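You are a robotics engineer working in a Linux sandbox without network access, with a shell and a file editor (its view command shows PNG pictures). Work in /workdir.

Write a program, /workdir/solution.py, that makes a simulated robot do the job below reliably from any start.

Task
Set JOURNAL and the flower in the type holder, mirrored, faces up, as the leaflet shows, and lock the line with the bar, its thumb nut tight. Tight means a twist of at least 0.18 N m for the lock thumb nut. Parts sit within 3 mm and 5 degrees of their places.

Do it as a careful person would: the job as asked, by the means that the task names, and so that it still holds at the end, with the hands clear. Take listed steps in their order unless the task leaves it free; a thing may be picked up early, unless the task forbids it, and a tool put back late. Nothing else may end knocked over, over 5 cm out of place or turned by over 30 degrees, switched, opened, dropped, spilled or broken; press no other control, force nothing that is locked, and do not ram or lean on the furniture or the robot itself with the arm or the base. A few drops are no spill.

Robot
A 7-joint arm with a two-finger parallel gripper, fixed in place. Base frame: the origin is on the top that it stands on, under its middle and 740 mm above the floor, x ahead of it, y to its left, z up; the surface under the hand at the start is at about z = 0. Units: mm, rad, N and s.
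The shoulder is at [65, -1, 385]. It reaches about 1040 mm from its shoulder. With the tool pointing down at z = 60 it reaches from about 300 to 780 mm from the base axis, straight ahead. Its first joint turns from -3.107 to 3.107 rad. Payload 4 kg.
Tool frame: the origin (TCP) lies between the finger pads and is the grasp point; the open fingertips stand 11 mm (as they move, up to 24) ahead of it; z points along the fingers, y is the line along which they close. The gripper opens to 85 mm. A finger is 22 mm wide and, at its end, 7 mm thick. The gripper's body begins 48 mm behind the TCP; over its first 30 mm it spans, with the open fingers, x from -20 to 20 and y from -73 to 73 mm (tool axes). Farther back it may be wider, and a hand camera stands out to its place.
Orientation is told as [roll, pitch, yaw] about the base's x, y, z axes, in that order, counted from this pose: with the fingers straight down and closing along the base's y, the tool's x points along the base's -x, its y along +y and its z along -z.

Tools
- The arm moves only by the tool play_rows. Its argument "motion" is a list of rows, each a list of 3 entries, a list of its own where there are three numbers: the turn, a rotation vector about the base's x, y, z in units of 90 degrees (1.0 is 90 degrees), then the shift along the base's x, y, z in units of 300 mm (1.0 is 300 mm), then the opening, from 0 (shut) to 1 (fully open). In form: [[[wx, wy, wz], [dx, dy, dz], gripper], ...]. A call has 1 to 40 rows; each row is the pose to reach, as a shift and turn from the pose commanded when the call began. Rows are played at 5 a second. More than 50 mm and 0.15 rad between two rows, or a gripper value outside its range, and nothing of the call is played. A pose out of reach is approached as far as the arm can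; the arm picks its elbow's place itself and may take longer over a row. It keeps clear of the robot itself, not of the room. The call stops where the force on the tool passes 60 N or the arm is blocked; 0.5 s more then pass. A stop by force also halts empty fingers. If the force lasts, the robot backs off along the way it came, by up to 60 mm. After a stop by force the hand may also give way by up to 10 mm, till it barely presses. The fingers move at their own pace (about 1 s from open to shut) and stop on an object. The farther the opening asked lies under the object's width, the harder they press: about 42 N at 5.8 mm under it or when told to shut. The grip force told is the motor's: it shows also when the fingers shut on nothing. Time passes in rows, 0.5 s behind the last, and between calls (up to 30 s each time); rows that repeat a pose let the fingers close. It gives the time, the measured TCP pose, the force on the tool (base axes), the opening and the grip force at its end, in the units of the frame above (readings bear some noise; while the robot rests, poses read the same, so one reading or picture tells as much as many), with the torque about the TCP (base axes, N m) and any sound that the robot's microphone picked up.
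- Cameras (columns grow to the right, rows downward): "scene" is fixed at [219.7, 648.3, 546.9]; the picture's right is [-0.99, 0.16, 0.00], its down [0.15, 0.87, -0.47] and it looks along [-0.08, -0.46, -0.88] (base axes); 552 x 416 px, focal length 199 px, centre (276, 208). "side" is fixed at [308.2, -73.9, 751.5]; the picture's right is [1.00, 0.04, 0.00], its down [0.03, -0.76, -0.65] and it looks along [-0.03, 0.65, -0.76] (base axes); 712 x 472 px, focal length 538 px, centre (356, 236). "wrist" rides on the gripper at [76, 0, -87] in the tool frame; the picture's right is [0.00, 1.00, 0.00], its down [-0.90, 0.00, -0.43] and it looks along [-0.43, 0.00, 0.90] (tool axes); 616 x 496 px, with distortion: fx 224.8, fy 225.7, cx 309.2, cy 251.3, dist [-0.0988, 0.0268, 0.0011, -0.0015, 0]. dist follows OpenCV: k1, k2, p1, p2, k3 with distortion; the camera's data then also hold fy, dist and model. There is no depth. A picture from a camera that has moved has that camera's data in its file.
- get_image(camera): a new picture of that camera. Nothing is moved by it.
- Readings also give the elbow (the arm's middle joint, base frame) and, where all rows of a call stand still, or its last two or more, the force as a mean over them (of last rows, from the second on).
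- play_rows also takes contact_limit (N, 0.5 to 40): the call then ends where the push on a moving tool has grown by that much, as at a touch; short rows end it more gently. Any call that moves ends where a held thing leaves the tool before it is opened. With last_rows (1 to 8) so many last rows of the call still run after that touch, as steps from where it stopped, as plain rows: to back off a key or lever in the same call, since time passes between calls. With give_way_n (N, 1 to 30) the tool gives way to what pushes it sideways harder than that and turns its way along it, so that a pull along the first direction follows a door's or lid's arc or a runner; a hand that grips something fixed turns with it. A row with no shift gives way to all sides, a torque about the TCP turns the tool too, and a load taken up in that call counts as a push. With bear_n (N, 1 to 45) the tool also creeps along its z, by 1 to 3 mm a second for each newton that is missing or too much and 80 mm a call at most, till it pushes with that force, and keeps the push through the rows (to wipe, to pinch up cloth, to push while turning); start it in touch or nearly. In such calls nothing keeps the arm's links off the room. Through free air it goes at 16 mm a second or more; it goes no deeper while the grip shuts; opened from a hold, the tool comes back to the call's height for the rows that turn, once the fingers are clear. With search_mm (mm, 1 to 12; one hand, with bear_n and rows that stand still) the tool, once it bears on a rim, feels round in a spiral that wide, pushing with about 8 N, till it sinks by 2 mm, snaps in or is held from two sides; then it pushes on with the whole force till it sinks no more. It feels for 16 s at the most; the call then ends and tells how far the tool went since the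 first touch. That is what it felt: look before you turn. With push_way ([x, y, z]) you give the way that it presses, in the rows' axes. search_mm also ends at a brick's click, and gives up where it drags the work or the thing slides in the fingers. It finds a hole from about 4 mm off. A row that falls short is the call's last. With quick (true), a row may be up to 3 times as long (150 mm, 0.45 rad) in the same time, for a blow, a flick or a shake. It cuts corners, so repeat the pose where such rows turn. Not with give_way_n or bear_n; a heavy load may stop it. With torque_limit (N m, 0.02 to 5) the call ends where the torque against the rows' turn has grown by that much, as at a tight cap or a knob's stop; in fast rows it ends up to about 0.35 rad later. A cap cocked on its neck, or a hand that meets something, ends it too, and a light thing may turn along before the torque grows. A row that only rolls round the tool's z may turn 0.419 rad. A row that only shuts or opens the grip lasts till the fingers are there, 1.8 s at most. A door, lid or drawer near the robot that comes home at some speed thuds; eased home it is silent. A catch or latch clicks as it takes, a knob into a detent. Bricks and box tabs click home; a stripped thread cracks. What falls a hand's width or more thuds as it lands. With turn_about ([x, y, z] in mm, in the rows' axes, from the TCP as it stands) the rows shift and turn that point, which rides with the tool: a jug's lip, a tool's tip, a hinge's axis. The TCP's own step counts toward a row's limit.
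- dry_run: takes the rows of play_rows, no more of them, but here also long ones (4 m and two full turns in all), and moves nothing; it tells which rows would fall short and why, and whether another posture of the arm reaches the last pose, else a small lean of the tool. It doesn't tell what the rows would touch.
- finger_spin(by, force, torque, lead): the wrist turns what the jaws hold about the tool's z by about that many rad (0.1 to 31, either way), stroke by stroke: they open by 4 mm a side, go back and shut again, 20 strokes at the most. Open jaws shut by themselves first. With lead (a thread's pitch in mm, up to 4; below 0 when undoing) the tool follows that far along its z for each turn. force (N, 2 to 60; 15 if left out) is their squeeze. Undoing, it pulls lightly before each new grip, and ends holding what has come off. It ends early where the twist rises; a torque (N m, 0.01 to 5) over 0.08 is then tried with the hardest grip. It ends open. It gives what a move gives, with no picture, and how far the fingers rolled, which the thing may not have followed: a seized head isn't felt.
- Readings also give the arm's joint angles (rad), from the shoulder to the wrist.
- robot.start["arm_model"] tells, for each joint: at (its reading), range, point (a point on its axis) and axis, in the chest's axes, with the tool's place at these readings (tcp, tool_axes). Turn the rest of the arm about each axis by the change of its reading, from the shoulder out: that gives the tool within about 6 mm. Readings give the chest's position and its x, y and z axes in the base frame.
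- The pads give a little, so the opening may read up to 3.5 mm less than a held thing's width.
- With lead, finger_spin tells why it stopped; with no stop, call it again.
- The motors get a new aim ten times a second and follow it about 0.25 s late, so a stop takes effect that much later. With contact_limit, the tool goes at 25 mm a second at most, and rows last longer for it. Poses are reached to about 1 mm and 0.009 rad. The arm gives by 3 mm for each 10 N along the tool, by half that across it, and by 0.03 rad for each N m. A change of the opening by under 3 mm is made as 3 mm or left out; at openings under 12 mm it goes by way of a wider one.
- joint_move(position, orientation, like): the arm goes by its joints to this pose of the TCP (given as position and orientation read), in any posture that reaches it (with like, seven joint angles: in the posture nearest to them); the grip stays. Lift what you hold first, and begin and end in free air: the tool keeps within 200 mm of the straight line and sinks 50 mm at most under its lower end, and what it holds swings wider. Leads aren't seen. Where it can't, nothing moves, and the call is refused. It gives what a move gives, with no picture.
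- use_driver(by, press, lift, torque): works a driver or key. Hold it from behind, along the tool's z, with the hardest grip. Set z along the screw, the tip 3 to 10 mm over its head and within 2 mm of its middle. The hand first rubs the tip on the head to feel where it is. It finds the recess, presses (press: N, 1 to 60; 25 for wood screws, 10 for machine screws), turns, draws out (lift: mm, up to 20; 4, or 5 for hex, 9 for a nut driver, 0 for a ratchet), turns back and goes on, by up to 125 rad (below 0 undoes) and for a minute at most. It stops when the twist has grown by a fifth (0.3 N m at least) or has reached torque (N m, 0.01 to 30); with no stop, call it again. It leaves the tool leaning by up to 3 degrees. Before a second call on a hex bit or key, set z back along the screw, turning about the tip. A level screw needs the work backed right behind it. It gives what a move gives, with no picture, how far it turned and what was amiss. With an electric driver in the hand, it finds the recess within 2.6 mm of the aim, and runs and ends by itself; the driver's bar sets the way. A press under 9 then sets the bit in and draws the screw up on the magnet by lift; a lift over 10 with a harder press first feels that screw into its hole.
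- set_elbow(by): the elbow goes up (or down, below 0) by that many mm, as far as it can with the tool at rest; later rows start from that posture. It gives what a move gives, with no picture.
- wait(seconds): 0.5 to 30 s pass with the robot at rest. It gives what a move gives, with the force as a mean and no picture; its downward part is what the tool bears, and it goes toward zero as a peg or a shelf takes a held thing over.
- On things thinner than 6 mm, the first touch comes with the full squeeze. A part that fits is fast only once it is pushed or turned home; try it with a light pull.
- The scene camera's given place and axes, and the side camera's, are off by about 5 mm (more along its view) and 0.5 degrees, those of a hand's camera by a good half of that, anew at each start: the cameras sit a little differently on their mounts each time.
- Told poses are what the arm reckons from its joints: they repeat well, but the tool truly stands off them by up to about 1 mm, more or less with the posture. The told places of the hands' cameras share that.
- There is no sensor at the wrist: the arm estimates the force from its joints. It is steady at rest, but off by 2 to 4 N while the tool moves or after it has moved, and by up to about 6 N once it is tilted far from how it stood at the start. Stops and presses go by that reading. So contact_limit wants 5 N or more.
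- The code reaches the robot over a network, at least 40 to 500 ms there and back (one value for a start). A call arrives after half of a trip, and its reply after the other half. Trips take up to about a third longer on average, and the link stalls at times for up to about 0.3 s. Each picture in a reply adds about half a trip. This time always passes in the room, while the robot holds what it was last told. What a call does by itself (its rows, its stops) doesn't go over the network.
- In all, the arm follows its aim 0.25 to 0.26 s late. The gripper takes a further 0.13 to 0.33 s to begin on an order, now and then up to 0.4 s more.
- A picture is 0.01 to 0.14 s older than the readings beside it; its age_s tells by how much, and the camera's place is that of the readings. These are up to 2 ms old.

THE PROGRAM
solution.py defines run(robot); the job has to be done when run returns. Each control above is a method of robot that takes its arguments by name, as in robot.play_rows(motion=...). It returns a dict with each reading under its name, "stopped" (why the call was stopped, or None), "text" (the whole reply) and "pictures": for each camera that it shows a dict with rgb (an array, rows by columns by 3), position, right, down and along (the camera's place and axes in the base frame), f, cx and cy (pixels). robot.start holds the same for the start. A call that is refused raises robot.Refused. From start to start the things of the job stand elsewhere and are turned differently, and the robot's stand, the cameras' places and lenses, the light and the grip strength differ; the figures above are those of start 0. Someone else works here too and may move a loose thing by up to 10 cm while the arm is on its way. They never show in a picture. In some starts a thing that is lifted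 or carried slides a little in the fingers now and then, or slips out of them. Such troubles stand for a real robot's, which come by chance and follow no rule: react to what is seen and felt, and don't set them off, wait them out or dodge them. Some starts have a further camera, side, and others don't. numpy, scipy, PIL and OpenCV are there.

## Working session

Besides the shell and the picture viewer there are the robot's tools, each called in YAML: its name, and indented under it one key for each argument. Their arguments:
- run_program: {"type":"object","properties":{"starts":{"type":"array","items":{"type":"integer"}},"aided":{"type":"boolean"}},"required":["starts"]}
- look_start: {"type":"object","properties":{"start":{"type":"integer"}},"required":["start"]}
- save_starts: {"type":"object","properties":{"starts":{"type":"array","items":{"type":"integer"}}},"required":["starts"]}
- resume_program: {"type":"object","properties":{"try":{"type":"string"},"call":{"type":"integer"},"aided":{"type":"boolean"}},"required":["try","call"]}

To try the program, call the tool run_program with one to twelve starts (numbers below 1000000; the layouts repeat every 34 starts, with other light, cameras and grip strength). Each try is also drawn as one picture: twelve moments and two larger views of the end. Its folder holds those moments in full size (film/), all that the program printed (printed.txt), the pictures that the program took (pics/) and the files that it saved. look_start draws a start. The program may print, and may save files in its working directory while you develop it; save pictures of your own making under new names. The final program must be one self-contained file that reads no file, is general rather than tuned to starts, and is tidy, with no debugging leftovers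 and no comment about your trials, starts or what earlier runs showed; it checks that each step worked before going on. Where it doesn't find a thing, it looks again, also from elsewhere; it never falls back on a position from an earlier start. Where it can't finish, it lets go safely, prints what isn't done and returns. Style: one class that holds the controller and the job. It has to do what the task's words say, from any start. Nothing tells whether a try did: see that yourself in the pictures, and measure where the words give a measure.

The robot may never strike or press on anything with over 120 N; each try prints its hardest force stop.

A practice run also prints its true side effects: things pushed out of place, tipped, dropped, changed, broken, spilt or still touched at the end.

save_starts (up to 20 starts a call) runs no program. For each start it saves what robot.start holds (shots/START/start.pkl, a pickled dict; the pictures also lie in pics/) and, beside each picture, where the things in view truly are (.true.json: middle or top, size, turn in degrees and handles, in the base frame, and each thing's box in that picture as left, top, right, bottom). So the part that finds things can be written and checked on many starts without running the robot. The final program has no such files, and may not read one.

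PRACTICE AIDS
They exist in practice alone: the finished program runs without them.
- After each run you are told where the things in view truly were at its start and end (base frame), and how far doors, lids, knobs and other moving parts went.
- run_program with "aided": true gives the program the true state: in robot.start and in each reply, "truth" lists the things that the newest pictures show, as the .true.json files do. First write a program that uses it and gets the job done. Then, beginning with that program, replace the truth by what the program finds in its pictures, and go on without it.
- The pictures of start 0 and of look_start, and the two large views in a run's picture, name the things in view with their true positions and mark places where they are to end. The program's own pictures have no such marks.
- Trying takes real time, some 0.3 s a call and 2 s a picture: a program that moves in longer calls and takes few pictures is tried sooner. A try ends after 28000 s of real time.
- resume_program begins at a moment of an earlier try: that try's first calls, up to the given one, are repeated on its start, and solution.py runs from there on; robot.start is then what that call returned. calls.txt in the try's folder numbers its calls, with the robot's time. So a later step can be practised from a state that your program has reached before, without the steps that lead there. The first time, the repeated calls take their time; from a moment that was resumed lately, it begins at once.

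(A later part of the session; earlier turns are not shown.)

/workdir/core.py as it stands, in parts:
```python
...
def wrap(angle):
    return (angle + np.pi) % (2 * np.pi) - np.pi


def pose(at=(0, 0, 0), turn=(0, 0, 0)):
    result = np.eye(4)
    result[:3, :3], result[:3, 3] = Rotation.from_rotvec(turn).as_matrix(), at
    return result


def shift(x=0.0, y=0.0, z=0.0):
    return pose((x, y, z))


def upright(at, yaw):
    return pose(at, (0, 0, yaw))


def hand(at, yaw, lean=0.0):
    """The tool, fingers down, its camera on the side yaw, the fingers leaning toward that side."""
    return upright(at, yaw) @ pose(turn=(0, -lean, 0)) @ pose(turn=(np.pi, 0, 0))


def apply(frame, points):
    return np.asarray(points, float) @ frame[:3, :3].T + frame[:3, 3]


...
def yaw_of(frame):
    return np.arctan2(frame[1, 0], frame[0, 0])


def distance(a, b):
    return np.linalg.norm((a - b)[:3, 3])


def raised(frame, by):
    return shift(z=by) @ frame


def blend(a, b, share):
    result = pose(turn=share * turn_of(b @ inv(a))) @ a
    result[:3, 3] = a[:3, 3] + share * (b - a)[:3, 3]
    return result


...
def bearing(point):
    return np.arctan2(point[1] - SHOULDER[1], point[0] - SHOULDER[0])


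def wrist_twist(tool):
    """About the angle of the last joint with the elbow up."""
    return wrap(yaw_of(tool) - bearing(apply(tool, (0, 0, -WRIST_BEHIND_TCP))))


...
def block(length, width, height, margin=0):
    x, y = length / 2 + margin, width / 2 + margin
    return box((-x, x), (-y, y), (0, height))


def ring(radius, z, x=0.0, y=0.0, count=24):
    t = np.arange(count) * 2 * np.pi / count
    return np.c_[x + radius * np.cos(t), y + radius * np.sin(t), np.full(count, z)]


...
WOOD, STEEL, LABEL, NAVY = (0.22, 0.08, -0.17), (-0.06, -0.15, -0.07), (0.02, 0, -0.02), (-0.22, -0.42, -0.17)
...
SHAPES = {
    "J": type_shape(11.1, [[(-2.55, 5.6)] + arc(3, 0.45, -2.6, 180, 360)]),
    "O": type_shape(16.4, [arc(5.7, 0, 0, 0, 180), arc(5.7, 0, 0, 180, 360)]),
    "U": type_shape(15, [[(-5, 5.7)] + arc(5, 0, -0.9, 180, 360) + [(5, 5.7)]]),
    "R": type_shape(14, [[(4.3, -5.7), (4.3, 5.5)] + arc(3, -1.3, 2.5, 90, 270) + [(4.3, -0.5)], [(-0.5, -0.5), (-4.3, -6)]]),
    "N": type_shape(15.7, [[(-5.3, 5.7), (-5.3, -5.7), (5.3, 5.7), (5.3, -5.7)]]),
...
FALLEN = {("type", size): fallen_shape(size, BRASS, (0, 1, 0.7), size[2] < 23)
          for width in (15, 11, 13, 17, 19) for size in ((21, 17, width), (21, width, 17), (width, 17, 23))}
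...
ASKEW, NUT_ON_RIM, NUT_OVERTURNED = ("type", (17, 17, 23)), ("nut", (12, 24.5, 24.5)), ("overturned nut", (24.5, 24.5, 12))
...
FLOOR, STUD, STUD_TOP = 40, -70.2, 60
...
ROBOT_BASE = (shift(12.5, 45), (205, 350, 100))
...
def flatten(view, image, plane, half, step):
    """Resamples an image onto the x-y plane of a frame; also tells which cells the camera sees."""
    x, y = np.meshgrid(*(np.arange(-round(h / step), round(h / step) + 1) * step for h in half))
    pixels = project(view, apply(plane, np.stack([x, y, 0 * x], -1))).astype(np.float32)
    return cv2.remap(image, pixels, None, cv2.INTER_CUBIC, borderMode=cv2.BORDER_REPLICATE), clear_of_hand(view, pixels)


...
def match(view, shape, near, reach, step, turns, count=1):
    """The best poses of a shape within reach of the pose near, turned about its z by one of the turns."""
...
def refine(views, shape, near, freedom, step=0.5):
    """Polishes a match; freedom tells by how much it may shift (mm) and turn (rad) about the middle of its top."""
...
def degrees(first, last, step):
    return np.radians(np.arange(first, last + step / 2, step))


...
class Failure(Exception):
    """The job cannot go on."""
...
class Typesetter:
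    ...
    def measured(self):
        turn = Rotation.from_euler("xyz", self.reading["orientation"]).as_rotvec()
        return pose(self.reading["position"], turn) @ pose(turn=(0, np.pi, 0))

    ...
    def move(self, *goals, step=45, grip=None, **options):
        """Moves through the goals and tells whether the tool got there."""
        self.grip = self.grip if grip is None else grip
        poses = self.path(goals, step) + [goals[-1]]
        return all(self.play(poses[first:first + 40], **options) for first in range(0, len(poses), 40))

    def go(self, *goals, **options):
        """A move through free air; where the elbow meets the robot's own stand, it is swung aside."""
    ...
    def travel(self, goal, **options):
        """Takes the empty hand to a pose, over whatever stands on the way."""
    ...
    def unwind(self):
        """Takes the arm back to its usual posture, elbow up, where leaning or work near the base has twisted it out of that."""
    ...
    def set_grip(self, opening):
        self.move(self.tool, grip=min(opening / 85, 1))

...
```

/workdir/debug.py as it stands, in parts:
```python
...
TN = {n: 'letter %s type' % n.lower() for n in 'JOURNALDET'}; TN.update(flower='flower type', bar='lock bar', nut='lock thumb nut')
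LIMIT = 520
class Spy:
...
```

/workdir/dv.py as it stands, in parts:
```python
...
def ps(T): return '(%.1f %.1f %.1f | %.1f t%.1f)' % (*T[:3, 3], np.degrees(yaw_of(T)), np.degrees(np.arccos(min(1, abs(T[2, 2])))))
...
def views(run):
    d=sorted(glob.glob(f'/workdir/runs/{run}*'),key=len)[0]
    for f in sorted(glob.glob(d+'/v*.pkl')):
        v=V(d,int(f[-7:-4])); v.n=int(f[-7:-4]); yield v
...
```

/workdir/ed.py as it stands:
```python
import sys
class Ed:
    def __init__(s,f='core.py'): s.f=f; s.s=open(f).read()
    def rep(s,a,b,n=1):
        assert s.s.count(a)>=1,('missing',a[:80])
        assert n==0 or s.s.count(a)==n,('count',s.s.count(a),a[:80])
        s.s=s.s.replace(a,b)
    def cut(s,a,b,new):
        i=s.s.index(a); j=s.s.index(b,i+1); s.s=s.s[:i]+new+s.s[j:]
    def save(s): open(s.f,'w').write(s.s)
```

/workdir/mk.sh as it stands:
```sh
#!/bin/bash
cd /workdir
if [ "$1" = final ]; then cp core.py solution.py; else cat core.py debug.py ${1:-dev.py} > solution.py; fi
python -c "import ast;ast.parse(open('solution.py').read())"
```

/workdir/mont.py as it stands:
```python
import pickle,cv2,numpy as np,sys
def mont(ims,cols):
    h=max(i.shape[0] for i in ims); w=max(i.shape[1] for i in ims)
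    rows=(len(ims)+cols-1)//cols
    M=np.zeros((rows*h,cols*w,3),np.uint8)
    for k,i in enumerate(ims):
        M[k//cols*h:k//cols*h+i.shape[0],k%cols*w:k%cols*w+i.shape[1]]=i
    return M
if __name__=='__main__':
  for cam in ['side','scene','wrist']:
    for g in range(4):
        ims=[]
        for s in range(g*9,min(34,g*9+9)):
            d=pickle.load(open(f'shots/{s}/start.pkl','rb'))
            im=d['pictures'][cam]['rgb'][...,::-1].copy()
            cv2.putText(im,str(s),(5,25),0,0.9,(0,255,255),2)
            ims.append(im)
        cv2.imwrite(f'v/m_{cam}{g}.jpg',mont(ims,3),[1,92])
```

```bash
cd /workdir; python summ.py 024; sed -n '/===== nut/,$p' runs/024_start136/log.txt | grep -v " dry " | cut -c1-330 | head -70
```

```text
024_start130 J:Sp O:p U:p R:pp N:p A:p L:p flo:p bar:p[-20.3] nut:iSpg[-0.3]p[-4.7]tttttT | END [] cpu 26 
024_start131 J:Sp O:pp U:p R:p[1.9] N:p A:p L:p flo:p bar:p[-20.2] nut:iSp[-4.6]tttT | END [] cpu 23 
024_start132 J:Sp O:p U:p R:p N:p A:p L:p flo:p bar:p[-19.9] nut:p[-4.6]tttT | END [] cpu 20 
024_start133 J:Sp O:p U:p R:p!Sp N:p A:p L:p flo:p bar:p!iSpgiSp[-20.1]d1 nut:pg!iSpg[0.2]p!iSxx?iSp[-10.5]g[0.1]pg[-0.6]pg[-0.2]iSpg[-1.7]iSp[-10.7]g[-0.2]pg[-0.0]pg[-0.3]iSpg[-1.1]iSp[-0.8][-10.1]g[0.7]pg!iSp[-10.5]g[0.4]pg[-0.3]d5 | END ['nut'] cpu 53 CRASH
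024_start134 J:Sp O:p U:p R:p N:p A:p L:p flo:p bar:p[-19.3] nut:p[-4.9]tttT | END [] cpu 19 
024_start135 J:Sp O:pp U:p R:pp N:p A:p L:p flo:xx?Spp bar:iSp[-20.3] nut:p[-5.0]tttT | END [] cpu 36 
024_start136 J:Sp O:xx?Spp U:p R:pp N:p A:p L:p!Spgp flo:pSp bar:pgRRRiSRRRpg!RiSRpgp[-19.7]d2 nut:p[-5.4]ttttttt | END ['nut'] cpu 39 
024_start137 J:Sp O:ppp U:p R:p N:p A:p L:p flo:p bar:p[-20.0] nut:p[-4.4]tttT | END [] cpu 21 
024_start138 J:Sp O:p U:p[2.1] R:p N:p A:p L:p flo:p bar:p[-19.7] nut:pg[-0.0]p[-4.6]tttT | END [] cpu 22 
024_start139 J:Sp O:ppp U:p R:pp N:p A:p L:p flo:p bar:p[-19.9] nut:p[-5.1]tttT | END [] cpu 23 
024_start140 J:Sp O:p U:p R:p N:p A:p L:p flo:xx?Sp bar:p[-20.1] nut:p[-4.7]ttttT | END [] cpu 30 
024_start141 J:Sp[2.2] O:p U:p[3.8] R:pp N:p A:p L:p flo:p bar:iSp[-19.7] nut:p[-5.3]ttttttT | END [] cpu 23 
===== nut
   PLAN nut (0.0 0.0 26.6|-60.0 t0.0) fits
317 565s  travel [62.9, 299.1, 101.5] e[-0.3 -0.5 -0.1] F [-0.2, 0.2, 1.4] o 40.2 0.1 j 1.0 -1.4 0.7 j7 -1.2 
318 pic 60 sight
   SIGHT nut True [0.96] (-144.8 -112.6 0.0|-45.0 t0.0) 
319 568s  feel<pick [75.4, 278.2, 66.5] e[-0.1 -0.3 -0.1] F [-0.4, -0.9, 0.6] o 40.2 0.1 j 1.0 -1.6 0.8 j7 -1.0 
320 571s  feel<pick [75.5, 278.5, 26.0] e[ 0.   0.  -0.6] F [0.5, 0.6, 0.9] o 40.2 0.0 j 0.9 -1.8 0.8 j7 -0.8 
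321 573s  set_grip<pick [75.3, 278.5, 26.2] e[-0.2  0.  -0.4] F [0.3, 0.5, 1.1] o 24.8 38.8 j 0.9 -1.8 0.8 j7 -0.8 
322 578s  carry<onto_stud [48.6, 410.9, 94.5] e[-0.1  0.1 -0.1] F [0.7, 0.1, 0.5] o 24.8 39.5 j 0.8 -1.0 0.7 j7 0.1 
323 pic 61 gauge<onto_stud
   GAUGE nut [0.96] (-70.0 0.1 67.9|-0.5 t0.2) held [ 0.19  0.   26.61]  
324 579s  onto_stud<set_nut [48.6, 411.1, 91.3] e[ 0.   0.4 -0.3] F [0.8, 0.3, 0.9] o 24.8 38.3 j 0.8 -1.0 0.7 j7 0.1 
325 581s  feel<lower [48.5, 410.1, 81.2] e[-0.1 -0.6  6.6] F [0.0, -0.2, 2.2] o 24.8 38.3 j 0.7 -1.0 0.7 j7 0.1 ["stopped in row 6: the force on the tool changed by as much as was asked; the commanded pose now lies on the row's line, as far along as the tool got"]
326 582s  lower<onto_stud [48.5, 410.2, 81.2] e[-0.1 -0.5 -0.2] F [0.0, -2.9, 2.9] o 24.8 38.9 j 0.7 -1.0 0.7 j7 0.1 
   LOWER -5.4
327 645s finger_spin spin<set_nut [49.0, 410.3, 80.0]  F [0.6, -0.4, 1.6] o 37.4 0.0 j 0.5 -0.9 0.5 j7 -3.0 ['fingers rolled: 12.409', 'strokes: 5']
328 650s  spin<set_nut [48.3, 411.0, 77.7] e[-0.4  0.2 -0.3] F [0.9, 0.2, 0.1] o 42.7 0.2 j -0.1 0.1 0.4 j7 -1.0 
329 705s finger_spin spin<set_nut [46.4, 409.3, 77.7]  F [-0.6, -0.5, 1.8] o 24.5 38.8 j 1.6 -1.5 1.6 j7 -3.1 ['fingers rolled: 6.126', 'strokes: 6', 'stopped: the arm has no room for the strokes']
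330 711s  spin<set_nut [49.0, 410.5, 77.8] e[ 0.3 -0.3 -0.2] F [-0.3, -1.0, 1.8] o 42.3 0.1 j 1.6 -1.5 1.6 j7 0.4 
331 713s  set_nut [49.0, 410.5, 77.8] e[ 0.3 -0.3 -0.2] F [-0.2, -0.8, 1.8] o 42.3 0.0 j 1.6 -1.5 1.6 j7 0.4 
332 737s finger_spin spin<set_nut [49.0, 410.6, 76.9]  F [0.8, -0.5, 1.6] o 24.5 38.4 j 1.6 -1.5 1.6 j7 1.7 ['fingers rolled: 0.0', 'strokes: 6', 'stopped: the arm has no room for the strokes']
333 740s  spin<set_nut [48.8, 410.6, 78.0] e[ 0.1 -0.2  0. ] F [1.4, -0.8, 2.5] o 42.3 0.1 j 1.6 -1.5 1.6 j7 0.4 
334 765s finger_spin spin<set_nut [49.5, 410.3, 77.4]  F [-0.3, -0.9, 1.4] o 24.5 38.6 j 1.6 -1.5 1.6 j7 -0.9 ['fingers rolled: 0.0', 'strokes: 6', 'stopped: the arm has no room for the strokes']
335 768s  spin<set_nut [48.7, 410.4, 77.8] e[ 0.  -0.4 -0.2] F [-1.0, -0.1, 1.8] o 42.3 0.0 j 1.6 -1.5 1.6 j7 0.4 
336 769s  set_nut [48.6, 410.4, 77.9] e[-0.1 -0.4 -0.1] F [-1.1, -0.1, 1.9] o 42.3 0.1 j 1.6 -1.5 1.6 j7 0.4 
337 793s finger_spin spin<set_nut [48.9, 410.1, 77.6]  F [-0.1, -0.4, 1.6] o 24.1 39.0 j 1.6 -1.5 1.5 j7 1.7 ['fingers rolled: 0.0', 'strokes: 6', 'stopped: the arm has no room for the strokes']
338 796s  spin<set_nut [48.6, 410.6, 77.9] e[-0.1 -0.2 -0.1] F [-0.3, -1.0, 0.3] o 42.3 0.1 j 1.6 -1.5 1.6 j7 0.4 
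339 822s finger_spin spin<set_nut [49.2, 410.0, 77.5]  F [0.8, 0.3, 2.1] o 24.5 38.6 j 1.6 -1.5 1.6 j7 -0.9 ['fingers rolled: 0.0', 'strokes: 6', 'stopped: the arm has no room for the strokes']
340 825s  spin<set_nut [48.4, 411.0, 78.1] e[-0.3  0.2  0.1] F [0.9, 0.0, 0.0] o 42.3 0.1 j 1.6 -1.5 1.6 j7 0.4 
341 826s  set_nut [48.3, 411.1, 78.2] e[-0.4  0.3  0.2] F [0.8, 0.2, 0.0] o 42.3 0.0 j 1.6 -1.5 1.6 j7 0.4 
342 850s finger_spin spin<set_nut [48.5, 410.6, 77.6]  F [-0.3, -1.1, 1.7] o 24.1 38.0 j 1.6 -1.5 1.5 j7 1.7 ['fingers rolled: 0.0', 'strokes: 6', 'stopped: the arm has no room for the strokes']
343 853s  spin<set_nut [48.9, 410.6, 77.8] e[ 0.2 -0.2 -0.2] F [0.9, 0.1, 1.8] o 42.3 0.1 j 1.6 -1.5 1.5 j7 0.4 
344 855s   [48.8, 410.5, 219.5] e[ 0.1 -0.3 -0.5] F [0.6, 0.1, 1.5] o 42.3 0.0 j 1.8 -1.2 1.7 j7 0.3 
END ['nut'] cpu 39
```

```bash
cd /workdir && sed -n '/===== nut/,$p' runs/024_start133/log.txt | grep "^  \|finger\|stopped\|set_grip<pick" | grep -v "SUSPECTS$" | cut -c1-250 | head -60
```

```text
   PLAN nut (0.4 0.2 28.8|30.0 t17.2) STAGE
   SIGHT nut True [0.91] (-156.2 -14.1 -0.0|0.2 t0.0) 
243 372s  set_grip<pick [188.4, 141.7, 29.1] e[ 0.1 -0.5  0.3] F [0.2, 0.1, 0.1] o 24.4 35.7 j -0.0 -0.2 0.1 j7 0.0 
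   FREE_SPOT (-9.7 134.4 -0.0|15.2 t0.0) (335.3 290.3 28.8|45.0 t17.2)
245 374s  carry<put_down [203.1, 156.2, 88.2] e[-132.2 -134.1   45.4] F [-0.1, -1.7, -0.2] o 0.0 24.6 j 0.1 -0.2 0.4 j7 0.1 ['stopped in row 4: the held thing left the tool; the commanded pose is now the measured one']
   CHECK_LINE [] ['J', 'O', 'U', 'R', 'N', 'A', 'L', 'flower']
   SUSPECTS (-162.5 19.2 -0.0|0.2 t0.0) (-160.6 18.8 -0.0|0.2 t0.0) (-386.6 187.9 -0.0|0.2 t0.0)
   INSPECT True [0.92, 0.83] None None
   SEARCH nut (-162.9 18.9 -0.0|0.1 t0.0) missing [] None
   PLAN nut (-0.4 -0.7 28.6|60.0 t14.3) STAGE
   SIGHT nut True [0.92] (-162.8 18.7 -0.0|0.1 t0.0) 
260 388s  set_grip<pick [180.5, 173.8, 28.7] e[-0.6 -0.3  0.1] F [-0.7, -1.0, 0.6] o 24.4 35.9 j 0.0 -0.0 0.1 j7 0.1 
   FREE_SPOT (-9.7 134.4 -0.0|-14.8 t0.0) (334.4 289.4 28.6|45.0 t14.3)
263 393s  feel<lower [334.3, 289.4, 28.8] e[-0.1 -0.  12.2] F [-1.1, -0.8, 0.9] o 24.4 35.2 j 0.1 -0.1 0.7 j7 0.1 ["stopped in row 7: the force on the tool changed by as much as was asked; the commanded pose now lies on the row's line, as far along a
   LOWER 0.2
   PLAN nut (0.0 0.0 26.6|60.0 t0.0) fits
   SIGHT nut True [0.93] (-8.9 135.2 -0.0|-14.8 t0.0) 
272 405s  set_grip<pick [335.5, 290.8, 26.5] e[-0.3  0.  -0.1] F [0.1, 0.0, -0.1] o 24.1 35.8 j 0.0 -0.1 0.2 j7 0.1 
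273 407s  carry<onto_stud [328.6, 275.9, 95.9] e[ 54.6 120.1   1.3] F [-1.0, -1.7, -1.3] o 0.0 26.9 j 0.1 -0.1 0.3 j7 -0.0 ['stopped in row 4: the held thing left the tool; the commanded pose is now the measured one']
   CHECK_LINE [] ['J', 'O', 'U', 'R', 'N', 'A', 'L', 'flower']
   SUSPECTS (-41.6 165.2 -0.0|0.2 t0.0) (-39.6 163.8 -0.0|0.2 t0.0)
   INSPECT True [0.92, 0.73] None None
   SEARCH nut (-42.5 165.7 -0.0|0.3 t0.0) missing [] None
   PLAN nut (0.0 0.0 26.6|45.0 t0.0) fits
   SIGHT nut True [0.92] (-42.2 165.9 -0.0|0.3 t0.0) 
288 422s  set_grip<pick [302.7, 321.5, 26.8] e[ 0.1 -0.1  0.2] F [-0.7, -1.1, 0.2] o 0.0 28.6 j 0.0 -0.1 0.2 j7 -0.1 
289 424s  set_grip<pick [302.7, 321.5, 26.8] e[ 0.1 -0.1  0.2] F [-0.7, -1.1, 0.1] o 39.9 0.1 j 0.0 -0.1 0.2 j7 -0.1 
   PLAN nut (0.0 0.0 26.6|30.0 t0.0) fits
   SIGHT nut False [0.19] (-42.2 165.9 -0.0|0.3 t0.0) 
   SUSPECTS (-112.8 188.2 -0.0|0.2 t0.0) (-109.6 187.2 -0.0|0.2 t0.0)
   INSPECT True [0.94, 0.65] None None
   SEARCH nut (-113.1 187.4 -0.0|0.1 t0.0) missing [] None
   PLAN nut (0.0 0.0 26.6|-60.0 t0.0) fits
   SIGHT nut True [0.94] (-113.1 187.1 -0.0|0.1 t0.0) 
305 442s  set_grip<pick [231.8, 343.3, 26.7] e[0.1 0.2 0.1] F [0.4, -1.4, -0.5] o 24.1 36.1 j 0.3 -1.0 0.3 j7 -1.2 
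   GAUGE nut [0.96] (-71.2 -0.1 67.9|0.0 t0.1) held [-0.96  0.   26.61]  
309 448s  feel<lower [274.8, 155.9, 76.1] e[-0.2  0.1  1.5] F [-0.6, -1.2, -1.0] o 24.1 36.0 j -0.0 -0.4 -0.0 j7 -0.2 ["stopped in row 7: the force on the tool changed by as much as was asked; the commanded pose now lies on the row's line, as far alo
   LOWER -10.5
   FREE_SPOT (-9.7 134.4 -0.0|60.2 t0.0) (335.5 290.8 26.6|60.0 t0.0)
313 455s  feel<lower [335.4, 290.6, 26.7] e[-0.1 -0.2 12.1] F [-0.5, -0.7, -0.3] o 24.1 35.7 j -0.0 0.0 0.2 j7 0.2 ["stopped in row 7: the force on the tool changed by as much as was asked; the commanded pose now lies on the row's line, as far along 
   LOWER 0.1
   CHECK_LINE [] ['J', 'O', 'U', 'R', 'N', 'A', 'L', 'flower']
   PLAN ('overturned nut', (24.5, 24.5, 12)) (-0.0 -16.2 23.8|90.0 t60.2) fits
322 469s  set_grip<pick [348.8, 281.7, 23.1] e[-0.2 -0.2 -0.7] F [0.0, -0.6, 0.1] o 24.1 36.0 j -1.1 0.5 1.3 j7 2.0 
   FREE_SPOT (0.9 140.6 12.2|-59.8 t90.0) (366.2 308.0 28.5|30.0 t29.8)
325 477s  feel<lower [366.2, 307.7, 27.8] e[-0.  -0.3 11.3] F [-0.7, -0.7, 0.2] o 24.1 35.4 j 0.2 -0.3 1.2 j7 -0.0 ["stopped in row 7: the force on the tool changed by as much as was asked; the commanded pose now lies on the row's line, as far along 
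   LOWER -0.6
   PLAN ('nut', (12, 24.5, 24.5)) (0.0 0.0 31.1|180.0 t0.0) STAGE
333 489s  set_grip<pick [350.5, 299.3, 31.0] e[-0.3  0.2 -0.1] F [0.0, -2.0, -0.5] o 24.1 36.4 j 0.2 -0.6 0.3 j7 0.3 
   FREE_SPOT (5.3 139.5 -0.0|-89.8 t0.0) (350.0 295.0 31.1|90.0 t0.0)
336 494s  feel<lower [350.5, 295.2, 30.9] e[ 0.5  0.2 11.8] F [-1.0, 0.3, 0.4] o 24.1 35.9 j 0.1 -0.2 0.3 j7 1.0 ["stopped in row 7: the force on the tool changed by as much as was asked; the commanded pose now lies on the row's line, as far along as
   LOWER -0.2
   SUSPECTS (5.3 139.5 -0.0|0.2 t0.0) (5.3 138.0 -0.0|0.2 t0.0)
   INSPECT True [0.74, 0.59] ('nut', (12, 24.5, 24.5)) ('(4.7 139.7 -0.0|90.5 t0.0)', '')
   SEARCH nut None missing ['nut'] ('nut', (12, 24.5, 24.5))
   PLAN ('nut', (12, 24.5, 24.5)) (1.9 0.0 31.9|0.0 t0.0) fits
353 514s  set_grip<pick [348.7, 297.3, 32.1] e[-0.7  0.2  0.2] F [0.9, -1.3, -0.2] o 24.1 35.8 j 0.0 -0.1 0.3 j7 0.9 
   FREE_SPOT (2.9 139.4 4.7|0.2 t52.7) (323.4 295.0 25.6|0.0 t52.7)
356 520s  feel<lower [323.6, 295.1, 23.9] e[ 0.2  0.1 10.3] F [-1.1, -1.2, 2.3] o 24.1 35.9 j -0.5 -1.2 -1.5 j7 -0.2 ["stopped in row 8: the force on the tool changed by as much as was asked; the commanded pose now lies on the row's line, as far alon
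   LOWER -1.7
```

```bash
cd /workdir && for s in 130 141 140 131 135 134; do echo == $s; grep -B1 -A0 "finger_spin" runs/024_start$s/log.txt | grep -v "^--\|LOWER" | sed 's/ e\[[^]]*\]//; s/ F \[[^]]*\]//' | cut -c1-220; done; sed -n '/===== bar/,/===== nut/p' runs/024_start136/log.txt | sed 's/ F \[[^]]*\]//' | cut -c1-260 | grep -v " pic " | head -70
```

```text
== 130
250 423s finger_spin spin<set_nut [374.7, 256.3, 80.4]  o 38.0 0.0 j 0.1 -0.1 0.4 j7 -0.7 ['fingers rolled: 12.601', 'strokes: 6']
251 425s  spin<set_nut [374.7, 256.1, 78.3] o 42.8 0.0 j 0.0 -0.1 0.3 j7 -0.6 
252 486s finger_spin spin<set_nut [374.2, 256.3, 75.9]  o 38.0 0.1 j 0.1 -0.1 0.4 j7 -0.6 ['fingers rolled: 12.601', 'strokes: 6']
253 488s  spin<set_nut [374.3, 256.6, 78.1] o 42.8 0.1 j 0.1 -0.1 0.3 j7 -0.6 
254 548s finger_spin spin<set_nut [374.9, 256.2, 75.4]  o 38.0 0.0 j 0.1 -0.2 0.4 j7 -0.6 ['fingers rolled: 12.601', 'strokes: 6']
255 550s  spin<set_nut [374.3, 256.2, 78.0] o 42.8 0.0 j 0.1 -0.2 0.4 j7 -0.6 
256 624s finger_spin spin<set_nut [373.5, 255.5, 76.3]  o 37.2 0.1 j -0.0 0.0 0.3 j7 -0.3 ['fingers rolled: 4.433', 'strokes: 9']
257 625s  spin<set_nut [374.7, 255.9, 78.8] o 42.4 0.0 j 0.1 -0.2 0.4 j7 -0.6 
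258 694s finger_spin spin<set_nut [375.1, 256.5, 77.8]  o 37.6 0.1 j -0.1 0.2 0.4 j7 0.0 ['fingers rolled: 5.114', 'strokes: 8']
259 697s  spin<set_nut [374.9, 256.9, 77.9] o 42.4 0.0 j 0.1 -0.2 0.4 j7 -0.6 
260 721s finger_spin spin<set_nut [374.3, 256.7, 77.6]  o 37.6 0.0 j 0.4 -0.7 0.4 j7 -1.4 ['fingers rolled: 1.169', 'strokes: 4', 'stopped: the twist at the wrist rose to the torque asked for']
== 141
208 369s finger_spin spin<set_nut [425.4, 206.0, 78.7]  o 37.6 0.0 j 0.8 -1.1 0.7 j7 -2.8 ['fingers rolled: 12.601', 'strokes: 5']
209 374s  spin<set_nut [424.6, 206.2, 78.2] o 42.4 0.1 j 0.0 -0.1 0.4 j7 -0.5 
210 425s finger_spin spin<set_nut [425.0, 206.1, 76.6]  o 37.6 0.1 j 0.8 -1.1 0.7 j7 -2.8 ['fingers rolled: 12.601', 'strokes: 5']
211 431s  spin<set_nut [425.0, 206.8, 77.5] o 42.4 0.0 j 0.0 -0.1 0.4 j7 -0.5 
212 482s finger_spin spin<set_nut [425.3, 205.9, 76.1]  o 37.6 0.0 j 0.8 -1.1 0.7 j7 -2.7 ['fingers rolled: 12.601', 'strokes: 5']
213 488s  spin<set_nut [424.5, 205.5, 77.7] o 42.4 0.0 j 0.0 -0.1 0.4 j7 -0.4 
214 549s finger_spin spin<set_nut [425.7, 205.8, 78.4]  o 36.8 0.1 j 0.8 -1.1 0.7 j7 -2.9 ['fingers rolled: 9.617', 'strokes: 8']
215 555s  spin<set_nut [424.7, 206.9, 77.9] o 42.8 0.0 j 0.0 -0.0 0.4 j7 -0.5 
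216 631s finger_spin spin<set_nut [425.1, 206.4, 77.8]  o 37.6 0.2 j 0.2 -0.5 0.4 j7 -1.0 ['fingers rolled: 8.273', 'strokes: 10']
217 633s  spin<set_nut [425.1, 205.6, 78.3] o 42.4 0.2 j 0.0 -0.1 0.4 j7 -0.4 
218 689s finger_spin spin<set_nut [425.3, 206.1, 78.5]  o 37.6 0.0 j 0.8 -1.0 0.7 j7 -2.7 ['fingers rolled: 12.601', 'strokes: 5']
219 695s  spin<set_nut [424.4, 205.9, 77.5] o 42.8 0.0 j 0.0 -0.1 0.4 j7 -0.5 
220 740s finger_spin spin<set_nut [425.0, 206.2, 78.1]  o 37.2 0.0 j 0.2 -0.3 0.4 j7 -0.8 ['fingers rolled: 6.458', 'strokes: 5', 'stopped: the twist at the wrist rose to the torque asked for']
== 140
206 381s finger_spin spin<set_nut [324.3, 256.1, 79.8]  o 38.1 0.1 j 0.1 -0.2 0.3 j7 -0.6 ['fingers rolled: 12.601', 'strokes: 6']
207 382s  spin<set_nut [324.4, 256.6, 78.3] o 42.9 0.0 j 0.1 -0.2 0.3 j7 -0.6 
208 444s finger_spin spin<set_nut [324.2, 255.7, 76.1]  o 37.8 0.1 j 0.1 -0.2 0.3 j7 -0.6 ['fingers rolled: 12.601', 'strokes: 6']
209 445s  spin<set_nut [324.8, 257.0, 78.0] o 42.2 0.1 j 0.1 -0.2 0.3 j7 -0.6 
210 513s finger_spin spin<set_nut [324.7, 256.0, 76.2]  o 37.8 0.1 j 0.1 -0.2 0.3 j7 -0.6 ['fingers rolled: 12.601', 'strokes: 7']
211 514s  spin<set_nut [324.4, 256.6, 77.9] o 42.2 0.1 j 0.1 -0.2 0.3 j7 -0.6 
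212 595s finger_spin spin<set_nut [324.7, 255.1, 77.4]  o 37.8 0.1 j 0.3 -0.7 0.3 j7 -1.3 ['fingers rolled: 7.505', 'strokes: 11']
213 598s  spin<set_nut [324.3, 257.0, 78.0] o 42.2 0.0 j 0.1 -0.2 0.3 j7 -0.6 
214 632s finger_spin spin<set_nut [324.4, 256.0, 78.1]  o 37.8 0.0 j 0.1 -0.3 0.3 j7 -0.7 ['fingers rolled: 4.433', 'strokes: 4', 'stopped: the twist at the wrist rose to the torque asked for']
== 131
213 374s finger_spin spin<set_nut [325.5, 206.0, 79.3]  o 37.7 0.0 j 0.7 -1.2 0.5 j7 -2.6 ['fingers rolled: 12.601', 'strokes: 5']
214 380s  spin<set_nut [325.0, 206.9, 78.2] o 42.4 0.1 j 0.0 -0.2 0.2 j7 -0.4 
215 431s finger_spin spin<set_nut [325.4, 205.9, 76.0]  o 37.7 0.1 j 0.6 -1.3 0.5 j7 -2.6 ['fingers rolled: 12.601', 'strokes: 5']
216 437s  spin<set_nut [325.2, 206.6, 77.5] o 42.4 0.1 j 0.0 -0.2 0.2 j7 -0.5 
217 488s finger_spin spin<set_nut [325.3, 206.0, 75.2]  o 37.7 0.1 j 0.6 -1.3 0.5 j7 -2.6 ['fingers rolled: 12.601', 'strokes: 5']
218 494s  spin<set_nut [324.9, 206.7, 77.9] o 42.4 0.0 j 0.0 -0.2 0.2 j7 -0.5 
219 507s finger_spin spin<set_nut [324.6, 206.6, 77.9]  o 36.8 0.1 j 0.1 -0.4 0.2 j7 -0.7 ['fingers rolled: 0.192', 'strokes: 2', 'stopped: the twist at the wrist rose to the torque asked for']
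== 135
245 433s finger_spin spin<set_nut [256.0, -324.5, 79.7]  o 38.1 0.1 j 0.9 -1.2 0.7 j7 -2.6 ['fingers rolled: 12.601', 'strokes: 5']
246 439s  spin<set_nut [255.4, -323.8, 78.3] o 42.9 0.1 j 0.2 -0.5 0.3 j7 -0.1 
247 490s finger_spin spin<set_nut [255.7, -325.2, 76.9]  o 38.1 0.0 j 0.9 -1.2 0.8 j7 -2.6 ['fingers rolled: 12.601', 'strokes: 5']
248 496s  spin<set_nut [255.6, -324.4, 77.8] o 42.9 0.1 j 0.2 -0.5 0.3 j7 -0.1 
249 546s finger_spin spin<set_nut [256.1, -324.9, 76.0]  o 38.1 0.1 j 0.9 -1.2 0.7 j7 -2.6 ['fingers rolled: 12.601', 'strokes: 5']
250 552s  spin<set_nut [255.7, -325.0, 77.6] o 42.9 0.0 j 0.2 -0.5 0.3 j7 -0.1 
251 566s finger_spin spin<set_nut [255.8, -324.5, 77.5]  o 37.8 0.1 j 0.1 -0.3 0.3 j7 0.2 ['fingers rolled: 0.471', 'strokes: 2', 'stopped: the twist at the wrist rose to the torque asked for']
== 134
196 374s finger_spin spin<set_nut [375.3, 206.3, 80.2]  o 37.6 0.0 j 0.8 -1.1 0.6 j7 -2.7 ['fingers rolled: 12.601', 'strokes: 5']
197 379s  spin<set_nut [375.2, 207.0, 77.7] o 42.5 0.0 j 0.0 -0.1 0.3 j7 -0.5 
198 429s finger_spin spin<set_nut [375.0, 206.0, 75.3]  o 37.6 0.0 j 0.7 -1.1 0.6 j7 -2.7 ['fingers rolled: 12.601', 'strokes: 5']
199 435s  spin<set_nut [374.5, 206.6, 77.8] o 42.5 0.2 j 0.0 -0.1 0.3 j7 -0.5 
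200 485s finger_spin spin<set_nut [375.1, 206.0, 75.6]  o 37.6 0.1 j 0.7 -1.2 0.6 j7 -2.7 ['fingers rolled: 12.601', 'strokes: 5']
201 491s  spin<set_nut [374.5, 206.9, 78.1] o 42.5 0.0 j 0.0 -0.1 0.3 j7 -0.5 
202 520s finger_spin spin<set_nut [374.2, 207.0, 77.4]  o 36.7 0.0 j 0.2 -0.5 0.3 j7 -0.9 ['fingers rolled: 4.014', 'strokes: 4', 'stopped: the twist at the wrist rose to the torque asked for']
===== bar
233 dry would fall short: row 7, 8, 9 (row 7: the arm would meet the robot's body; short by 5.0 mm and 0.017 rad; another posture of the arm reaches the last pose)
   PLAN bar (0.0 1.0 25.1|-90.0 t17.2) STAGE
235 409s  travel [139.0, 235.8, 104.3] e[-0.  -0.1  0.2] o 75.2 0.0 j -0.2 -0.5 0.3 j7 -0.5 
   SIGHT bar True [0.91, 0.89] (-129.6 -190.4 0.0|40.4 t0.0) 
237 412s  feel<pick [151.9, 233.7, 63.3] e[-0.2  0.4 -0. ] o 75.2 0.0 j -0.2 -0.5 0.2 j7 -0.4 
238 415s  feel<pick [141.0, 234.2, 25.7] e[ 0.7 -0.1  0.6] o 75.2 0.2 j -0.3 -0.5 -0.0 j7 -0.4 
239 417s  set_grip<pick [141.0, 234.3, 25.4] e[0.7 0.  0.3] o 59.8 38.3 j -0.3 -0.5 -0.0 j7 -0.4 
   FREE_SPOT (-13.3 -150.0 0.0|45.0 t0.0) (194.0 345.0 25.1|-0.0 t17.2)
241 419s  carry<put_down [140.4, 233.8, 82.7] e[ -53.6 -111.2   43.6] o 59.8 37.8 j -0.2 -0.6 0.2 j7 -0.5 ["out of reach, approached as far as the arm can: row 3 (row 3: the arm would meet the robot's body; short by 4.0 mm and 0.0 rad)"]
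242 422s set_elbow carry<put_down [140.6, 233.8, 82.2]  o 59.8 38.5 j 0.7 -1.3 0.8 j7 0.4 
243 423s  carry<put_down [140.6, 233.8, 82.3] e[ -53.4 -111.2   43.2] o 59.8 38.2 j 0.7 -1.3 0.8 j7 0.4 ["out of reach, approached as far as the arm can: row 1 (row 1: the arm would meet the robot's body; short by 22.0 mm and 0.0 rad)"]
244 424s set_elbow carry<put_down [140.5, 233.9, 82.2]  o 59.8 38.7 j 0.8 -1.4 0.9 j7 0.4 
245 426s  carry<put_down [140.5, 234.0, 82.2] e[ -53.5 -111.    43.1] o 59.8 38.1 j 0.8 -1.4 0.9 j7 0.4 ["out of reach, approached as far as the arm can: row 1 (row 1: the arm would meet the robot's body; short by 22.0 mm and 0.0 rad)"]
246 427s set_elbow carry<put_down [140.5, 234.1, 82.1]  o 59.8 38.3 j 1.0 -1.4 1.0 j7 0.4 
247 432s  feel<lower [140.9, 234.2, 25.4] e[0.4 0.1 3.3] o 59.8 38.3 j 0.8 -1.6 1.0 j7 0.6 ["stopped in row 21: the force on the tool changed by as much as was asked; the commanded pose now lies on the row's line, as far along as the tool got"]
248 433s  lower<drop_off [140.8, 234.3, 25.4] e[ 0.3  0.2 -0.2] o 59.8 38.3 j 0.8 -1.6 1.0 j7 0.6 
   LOWER 0.3
249 435s  set_grip<let_go [140.8, 234.3, 25.3] e[ 0.3  0.2 -0.3] o 70.0 0.0 j 0.8 -1.6 1.0 j7 0.6 
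250 437s  let_go<drop_off [147.8, 233.4, 98.8] e[-0.1 -0.2 -0.7] o 70.0 0.1 j 1.0 -1.3 1.0 j7 0.4 
251 441s  travel<unwind [87.8, 339.4, 320.3] e[-0.4  0.6  0.3] o 70.0 0.0 j 0.2 -0.0 1.0 j7 -0.9 
253 444s  travel<search [136.1, 217.9, 182.4] e[ 0.2 -0.1 -0.2] o 70.0 0.0 j 0.1 -0.1 0.5 j7 0.1 
   SUSPECTS (-129.6 -190.7 0.0|-45.0 t0.0) (-128.6 -189.6 0.0|-45.0 t0.0)
256 448s  travel<inspect [168.5, 202.7, 122.5] e[-0.1  0.2 -0.3] o 70.0 0.1 j 0.1 0.5 0.3 j7 0.4 
259 451s  travel<inspect [234.7, 355.6, 88.3] e[ 0.5 -0.1 -0.2] o 70.0 0.2 j -0.5 0.6 0.5 j7 1.4 
   INSPECT True [0.94, 0.93, 0.81, 0.81] None None
   SEARCH bar (-128.5 -191.0 0.0|40.1 t0.0) missing [] None
   PLAN bar (0.0 1.0 25.1|-90.0 t17.2) STAGE
262 459s  travel [139.6, 234.5, 115.0] e[-0.2 -0.3 10.9] o 75.9 0.2 j -0.0 -0.7 0.4 j7 -0.3 ["out of reach, approached as far as the arm can: row 25 (row 25: the arm would meet the robot's body; short by 11.0 mm and 0.0 rad)"]
263 461s set_elbow travel [139.8, 234.6, 115.0]  o 75.9 0.1 j 0.7 -1.2 0.8 j7 0.2 
264 462s  travel [139.8, 235.1, 113.1] e[-0.   0.3  9. ] o 75.9 0.1 j 0.7 -1.2 0.8 j7 0.2 ["out of reach, approached as far as the arm can: row 2 (row 2: the arm would meet the robot's body; short by 10.0 mm and 0.0 rad)"]
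265 464s set_elbow travel [139.6, 234.9, 113.3]  o 75.9 0.1 j 0.9 -1.2 0.9 j7 0.3 
266 465s  travel [139.7, 235.0, 113.4] e[-0.1  0.2  9.3] o 75.9 0.1 j 0.9 -1.2 0.9 j7 0.3 ["out of reach, approached as far as the arm can: row 1 (row 1: the arm would meet the robot's body; short by 9.0 mm and 0.0 rad)"]
267 467s set_elbow travel [139.6, 234.9, 113.3]  o 75.9 0.2 j 1.1 -1.3 1.1 j7 0.4 
268 469s  travel<unwind [88.0, 338.2, 320.3] e[-0.2 -0.6  0.3] o 75.9 0.1 j 1.7 -0.7 1.3 j7 -0.1 
   PLAN bar (0.0 1.0 25.1|90.0 t17.2) STAGE
270 476s  travel [187.3, 231.1, 89.3] e[-0.1  0.4 -0.1] o 75.9 0.0 j 0.1 -0.8 0.4 j7 3.1 
   SIGHT bar True [0.97, 0.95] (-128.7 -190.4 0.0|40.1 t0.0) 
272 479s  feel<pick [152.6, 233.8, 63.6] e[-0.1 -0.1  0.3] o 75.9 0.0 j -0.2 -0.8 0.2 j7 3.0 
273 482s  feel<pick [141.2, 235.3, 25.1] e[ 0.3  0.4 -0. ] o 75.9 0.1 j -0.3 -0.7 -0.0 j7 2.9 
274 484s  set_grip<pick [141.2, 235.2, 25.3] e[0.3 0.3 0.2] o 59.8 38.5 j -0.3 -0.7 -0.0 j7 2.9 
   FREE_SPOT (-13.3 -150.0 0.0|-15.0 t0.0) (194.5 345.9 25.1|120.0 t17.2)
276 486s  carry<put_down [140.3, 234.5, 81.7] e[ -54.2 -111.4   42.6] o 25.2 1.4 j -0.2 -0.6 0.2 j7 2.7 ["out of reach, approached as far as the arm can: row 3 (row 3: the arm would meet the robot's body; short by 4.0 mm and 0.0 rad)", 'stopped in row 4: the h
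277 491s  travel<check_line [91.6, 453.8, 150.3] e[0.6 0.1 0.3] o 0.0 22.8 j 0.9 -0.9 0.9 j7 0.0 
   CHECK_LINE [0.97, 0.96, 0.97, 0.96, 0.97, 0.93, 0.97, 0.97] ['J', 'O', 'U', 'R', 'N', 'A', 'L', 'flower']
280 496s  travel<search [135.2, 217.4, 182.5] e[-0.5 -1.  -0.1] o 0.0 22.6 j 0.2 -0.1 0.5 j7 0.1 
   SUSPECTS (-132.5 -190.3 0.0|-45.0 t0.0) (-132.5 -190.3 0.0|-45.0 t0.0)
283 500s  travel<inspect [147.2, 192.3, 122.8] e[0.  0.9 0. ] o 0.0 23.0 j 0.1 0.1 0.4 j7 0.3 
285 dry would fall short: row 1, 2, 3, 4, 5, 6, 7 (row 1: the arm would meet the robot's body; short by 6.0 mm and 0.035 rad; another posture of the arm reaches the last pose)
287 506s  travel<inspect [74.1, 364.6, 95.1] e[-0.2 -0.3  0.1] o 0.0 22.9 j -0.5 0.9 0.4 j7 1.7 
   INSPECT True [0.95, 0.94, 0.79, 0.79] None None
   SEARCH bar (-132.6 -190.8 0.0|96.6 t0.0) missing [] None
   PLAN bar (-0.0 -2.8 24.1|-90.0 t8.6) STAGE
290 514s  travel [132.5, 222.9, 125.0] e[-0.2 -0.5 23. ] o 75.6 0.0 j 0.1 -0.3 0.3 j7 -0.0 ["out of reach, approached as far as the arm can: row 26 (row 26: the arm would meet the robot's body; short by 23.0 mm and 0.0 rad)"]
291 516s set_elbow travel [132.6, 223.2, 125.1]  o 75.6 0.2 j 0.8 -1.0 0.6 j7 0.7 
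292 518s  travel [132.7, 223.2, 102.0] e[-0.  -0.2 -0. ] o 75.6 0.0 j 0.7 -1.1 0.5 j7 0.9 
   SIGHT bar True [0.91, 0.88] (-132.9 -190.4 0.0|96.6 t0.0) 
294 521s  feel<pick [144.0, 238.8, 63.5] e[-0.4  0.1 -0.2] o 75.6 0.1 j 0.6 -1.3 0.5 j7 1.0 
295 524s  feel<pick [140.9, 234.1, 23.7] e[ 0.2  0.1 -0.4] o 75.6 0.1 j 0.4 -1.6 0.4 j7 1.3 
296 526s  set_grip<pick [140.7, 234.3, 24.0] e[ 0.   0.3 -0.1] o 59.8 37.4 j 0.4 -1.5 0.4 j7 1.3 
   FREE_SPOT (-13.3 -150.0 0.0|45.0 t0.0) (197.8 345.0 24.1|-0.0 t8.6)
298 529s  carry<put_down [197.7, 345.2, 37.6] e[-0.1  0.2 -0.5] o 59.8 37.9 j 0.7 -1.2 0.7 j7 0.1 
299 531s  feel<lower [198.6, 345.3, 24.0] e[ 0.8  0.3 11.9] o 59.8 38.1 j 0.7 -1.3 0.7 j7 0.1 ["stopped in row 7: the force on the tool changed by as much as was asked; the commanded pose now lies on the row's line, as far along as the tool got"]
300 532s  lower<put_down [197.5, 344.9, 23.9] e[-0.3 -0.1 -0.3] o 59.8 37.8 j 0.7 -1.3 0.7 j7 0.1 
   LOWER -0.1
301 534s  set_grip<let_go [197.4, 344.8, 23.9] e[-0.4 -0.2 -0.3] o 70.0 0.1 j 0.7 -1.3 0.7 j7 0.1 
302 536s  let_go<put_down [200.2, 344.4, 99.1] e[-1.3 -0.6  0.2] o 70.0 0.1 j 0.8 -1.1 0.8 j7 -0.1 
   PLAN bar (-10.0 0.0 27.7|0.0 t0.0) fits
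304 540s  travel [194.4, 309.8, 103.4] e[-0.6 -0.2  0.7] o 33.2 0.0 j 0.4 -0.8 0.4 j7 1.2 
   SIGHT bar True [0.98, 0.94] (-13.3 -149.4 0.0|44.9 t0.0) 
```

```bash
cd /workdir && cat > t_rim.py <<'E'
from dv import *
def disc(x,r=12.25): return apply(pose((x,0,12.25),(0,np.pi/2,0)),ring(r,0))
def mk(w,col,boss):
    b=[(np.vstack([disc(-6,9.75),disc(-3,9.75)]),boss),(np.vstack([disc(-3),disc(6)]),col)]
    return Record(size=(12,24.5,24.5),half=(20,19),level=24.5,weights=w,on_side=False,blobs=b)
import os
sets=[]
for run in ('022_start8','022_start127','023_start8','024_start133'):
    vs=list(views(run))
    for a,b,c in zip(vs,vs[1:],vs[2:]):
        if a.who==b.who==c.who=='inspect' and abs(a.tool[2,3]-105)<4 and abs(b.tool[2,3]-95)<4 and abs(c.tool[2,3]-95)<4:
            p=apply(a.tool,(76,0,105))
            g=match(a,FALLEN[NUT_ON_RIM],shift(p[0],p[1]),30,1,degrees(0,170,10))[0]
            n=match(a,SHAPES['nut'],shift(p[0],p[1]),30,1,[0])[0]
            if g.score>n.score and g.score>.7: sets.append((run,(a,b,c),g))
ims=[]
for run,vs,g in sets:
    out=[]
    for w,boss,k in (((1,1,.4),STEEL,3),((1,1,.4),(-0.03,-0.08,-0.07),3),((1,1,.4),STEEL,1),((1,1,0),STEEL,1)):
        sh=mk(w,STEEL,boss)
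        f=[refine(vs[:k],sh,g.pose@upright((0,0,0),t),(4,4,6*(k>1),0,0,.3),.8) for t in (0,np.pi)]
        out.append('%.3f %.3f'%(f[0].score,f[1].score))
    print(run,vs[0].n,ps(g.pose),out)
    ims.append(cv2.resize(flatten(vs[0],vs[0].rgb,g.pose@shift(z=15),(20,20),.5)[0][::-1,:,::-1],None,fx=2,fy=2))
cv2.imwrite('v/a.png',mont(ims,6))
E
python t_rim.py
```

```text
022_start8 14 (465.1 35.7 0.0 | 60.0 t0.0) ['0.673 0.680', '0.676 0.678', '0.860 0.869', '0.915 0.924']
022_start8 34 (465.6 35.6 0.0 | 60.0 t0.0) ['0.676 0.681', '0.677 0.679', '0.851 0.867', '0.907 0.923']
022_start8 52 (465.4 35.6 0.0 | 60.0 t0.0) ['0.673 0.679', '0.675 0.677', '0.858 0.870', '0.911 0.925']
022_start127 45 (295.5 309.8 0.0 | 80.0 t0.0) ['0.608 0.618', '0.612 0.616', '0.812 0.823', '0.843 0.854']
022_start127 65 (295.2 309.7 0.0 | 70.0 t0.0) ['0.602 0.609', '0.604 0.608', '0.803 0.820', '0.836 0.853']
023_start8 14 (465.7 36.4 0.0 | 40.0 t0.0) ['0.675 0.671', '0.677 0.672', '0.886 0.871', '0.934 0.917']
```

View /workdir/v/a.png

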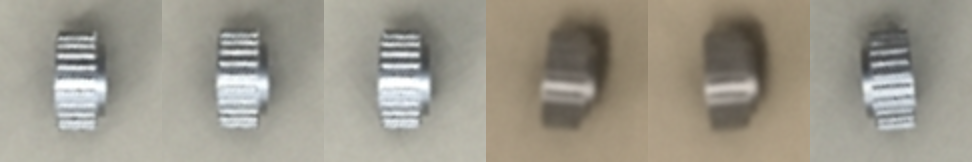

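```bash
cd /workdir && python - <<'E'
from ed import Ed
e=Ed()
e.cut('FALLEN[NUT_ON_RIM].blobs =','SHAPES.update(FALLEN)','''FALLEN[NUT_ON_RIM].blobs = [(drum(9.75, -6, -3), STEEL), (drum(12.25, -3, 6), STEEL)]  # the boss, its underside, toward -x
''')
e.rep('''def arc(radius''','''def drum(radius, first, last):
    return apply(pose((0, 0, 12.25), (0, np.pi / 2, 0)), np.vstack([ring(radius, first), ring(radius, last)]))


def arc(radius''')
e.rep('''(0, np.pi) if "bar" in names else (0,)):
            near = upright''','''(0,) if names[0] in FALLEN else (0, np.pi)):
            near = upright''')
e.cut('    def go(self','    def travel(self','''    def go(self, *goals, **options):
        """A move through free air; where the arm would meet its own stand, the hand steps away or the elbow swings aside."""
        for attempt in range(4):
            if self.move(*goals, **options) or distance(self.tool, goals[-1]) < 2:
                self.tool = blend(self.tool, self.measured(), 0.25)
                return True
            if "robot's body" not in self.reading["text"]:
                break
            goals = goals[int(np.argmin([distance(g, self.tool) for g in goals])):]
            if attempt % 2:
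                self.reading = self.robot.set_elbow(by=-30)
                self.tool = self.measured()
            else:
                corners = apply(ROBOT_BASE[0], block(*ROBOT_BASE[1]))[:, :2]
                away = self.tool[:2, 3] - np.clip(self.tool[:2, 3], corners.min(0), corners.max(0))
                aside = shift(*30 * away / max(np.linalg.norm(away), 1))
                goals = [aside @ g for g in (self.tool, *goals[:-1])] + [goals[-1]]
        return False

''')
e.rep('''    def unwind(self):
        """Takes the arm back to its usual posture, elbow up, where leaning or work near the base has twisted it out of that."""
        def twisted():
            return abs(wrap(self.reading["joint angles"][6] - wrist_twist(self.tool))) > 1.2
''','''    def unwind(self, beyond=1.2):
        """Takes the arm back to its usual posture, elbow up, where leaning or work near the base has twisted it out of that."""
        def twisted():
            return abs(wrap(self.reading["joint angles"][6] - wrist_twist(self.tool))) > beyond
''')
e.rep("(STUD, 0, STUD_TOP)), self.work_yaw), 12, 2)","(STUD, 0, STUD_TOP)), yaw_of(self.round_nut())), 12, 2)")
e.cut('''            self.move(self.round_nut())
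            self.spin(-8, 1)''','    def nut_is_down','''            if "no room" in why:
                self.move(raised(self.tool, 75))
                self.unwind(0)
                self.travel(raised(self.round_nut(), 75))
            else:
                self.move(self.round_nut(-1))
                self.spin(-8, 1)
            self.move(self.round_nut())
        raise Failure("the thumb nut does not go down tight")

    def round_nut(self, way=1):
        """The pose of the fingers round the nut from which the wrist has room to turn it that way."""
        at = apply(self.holder, (STUD, 0, FLOOR + 38))
        return hand(at, bearing(at) + 1.1 * way)

    def spin(self, by, times):
        """Turns the nut between the fingers until something stops it; tells what that was."""
        for _ in range(times):
            self.reading = self.robot.finger_spin(by=by, force=15, torque=0.3, lead=1.25 * np.sign(by))
            self.tool, why = self.measured(), self.reading["stopped"] or ""
            self.set_grip(42)
            self.move(self.round_nut())
            if why:
                break
        return why

''')
e.rep('''        for _ in range(3):
            why = self.spin(12.6, 10)''','''        for _ in range(4):
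            why = self.spin(12.6, 10)''')
e.save()
E
sed -i 's/^LIMIT = 520/LIMIT = 900/' debug.py
cat > dev.py <<'E'
_t = Typesetter.todo
Typesetter.todo = lambda self: [n for n in _t(self) if n in ('bar', 'nut')]
E
./mk.sh
```

```text
(no output)
```

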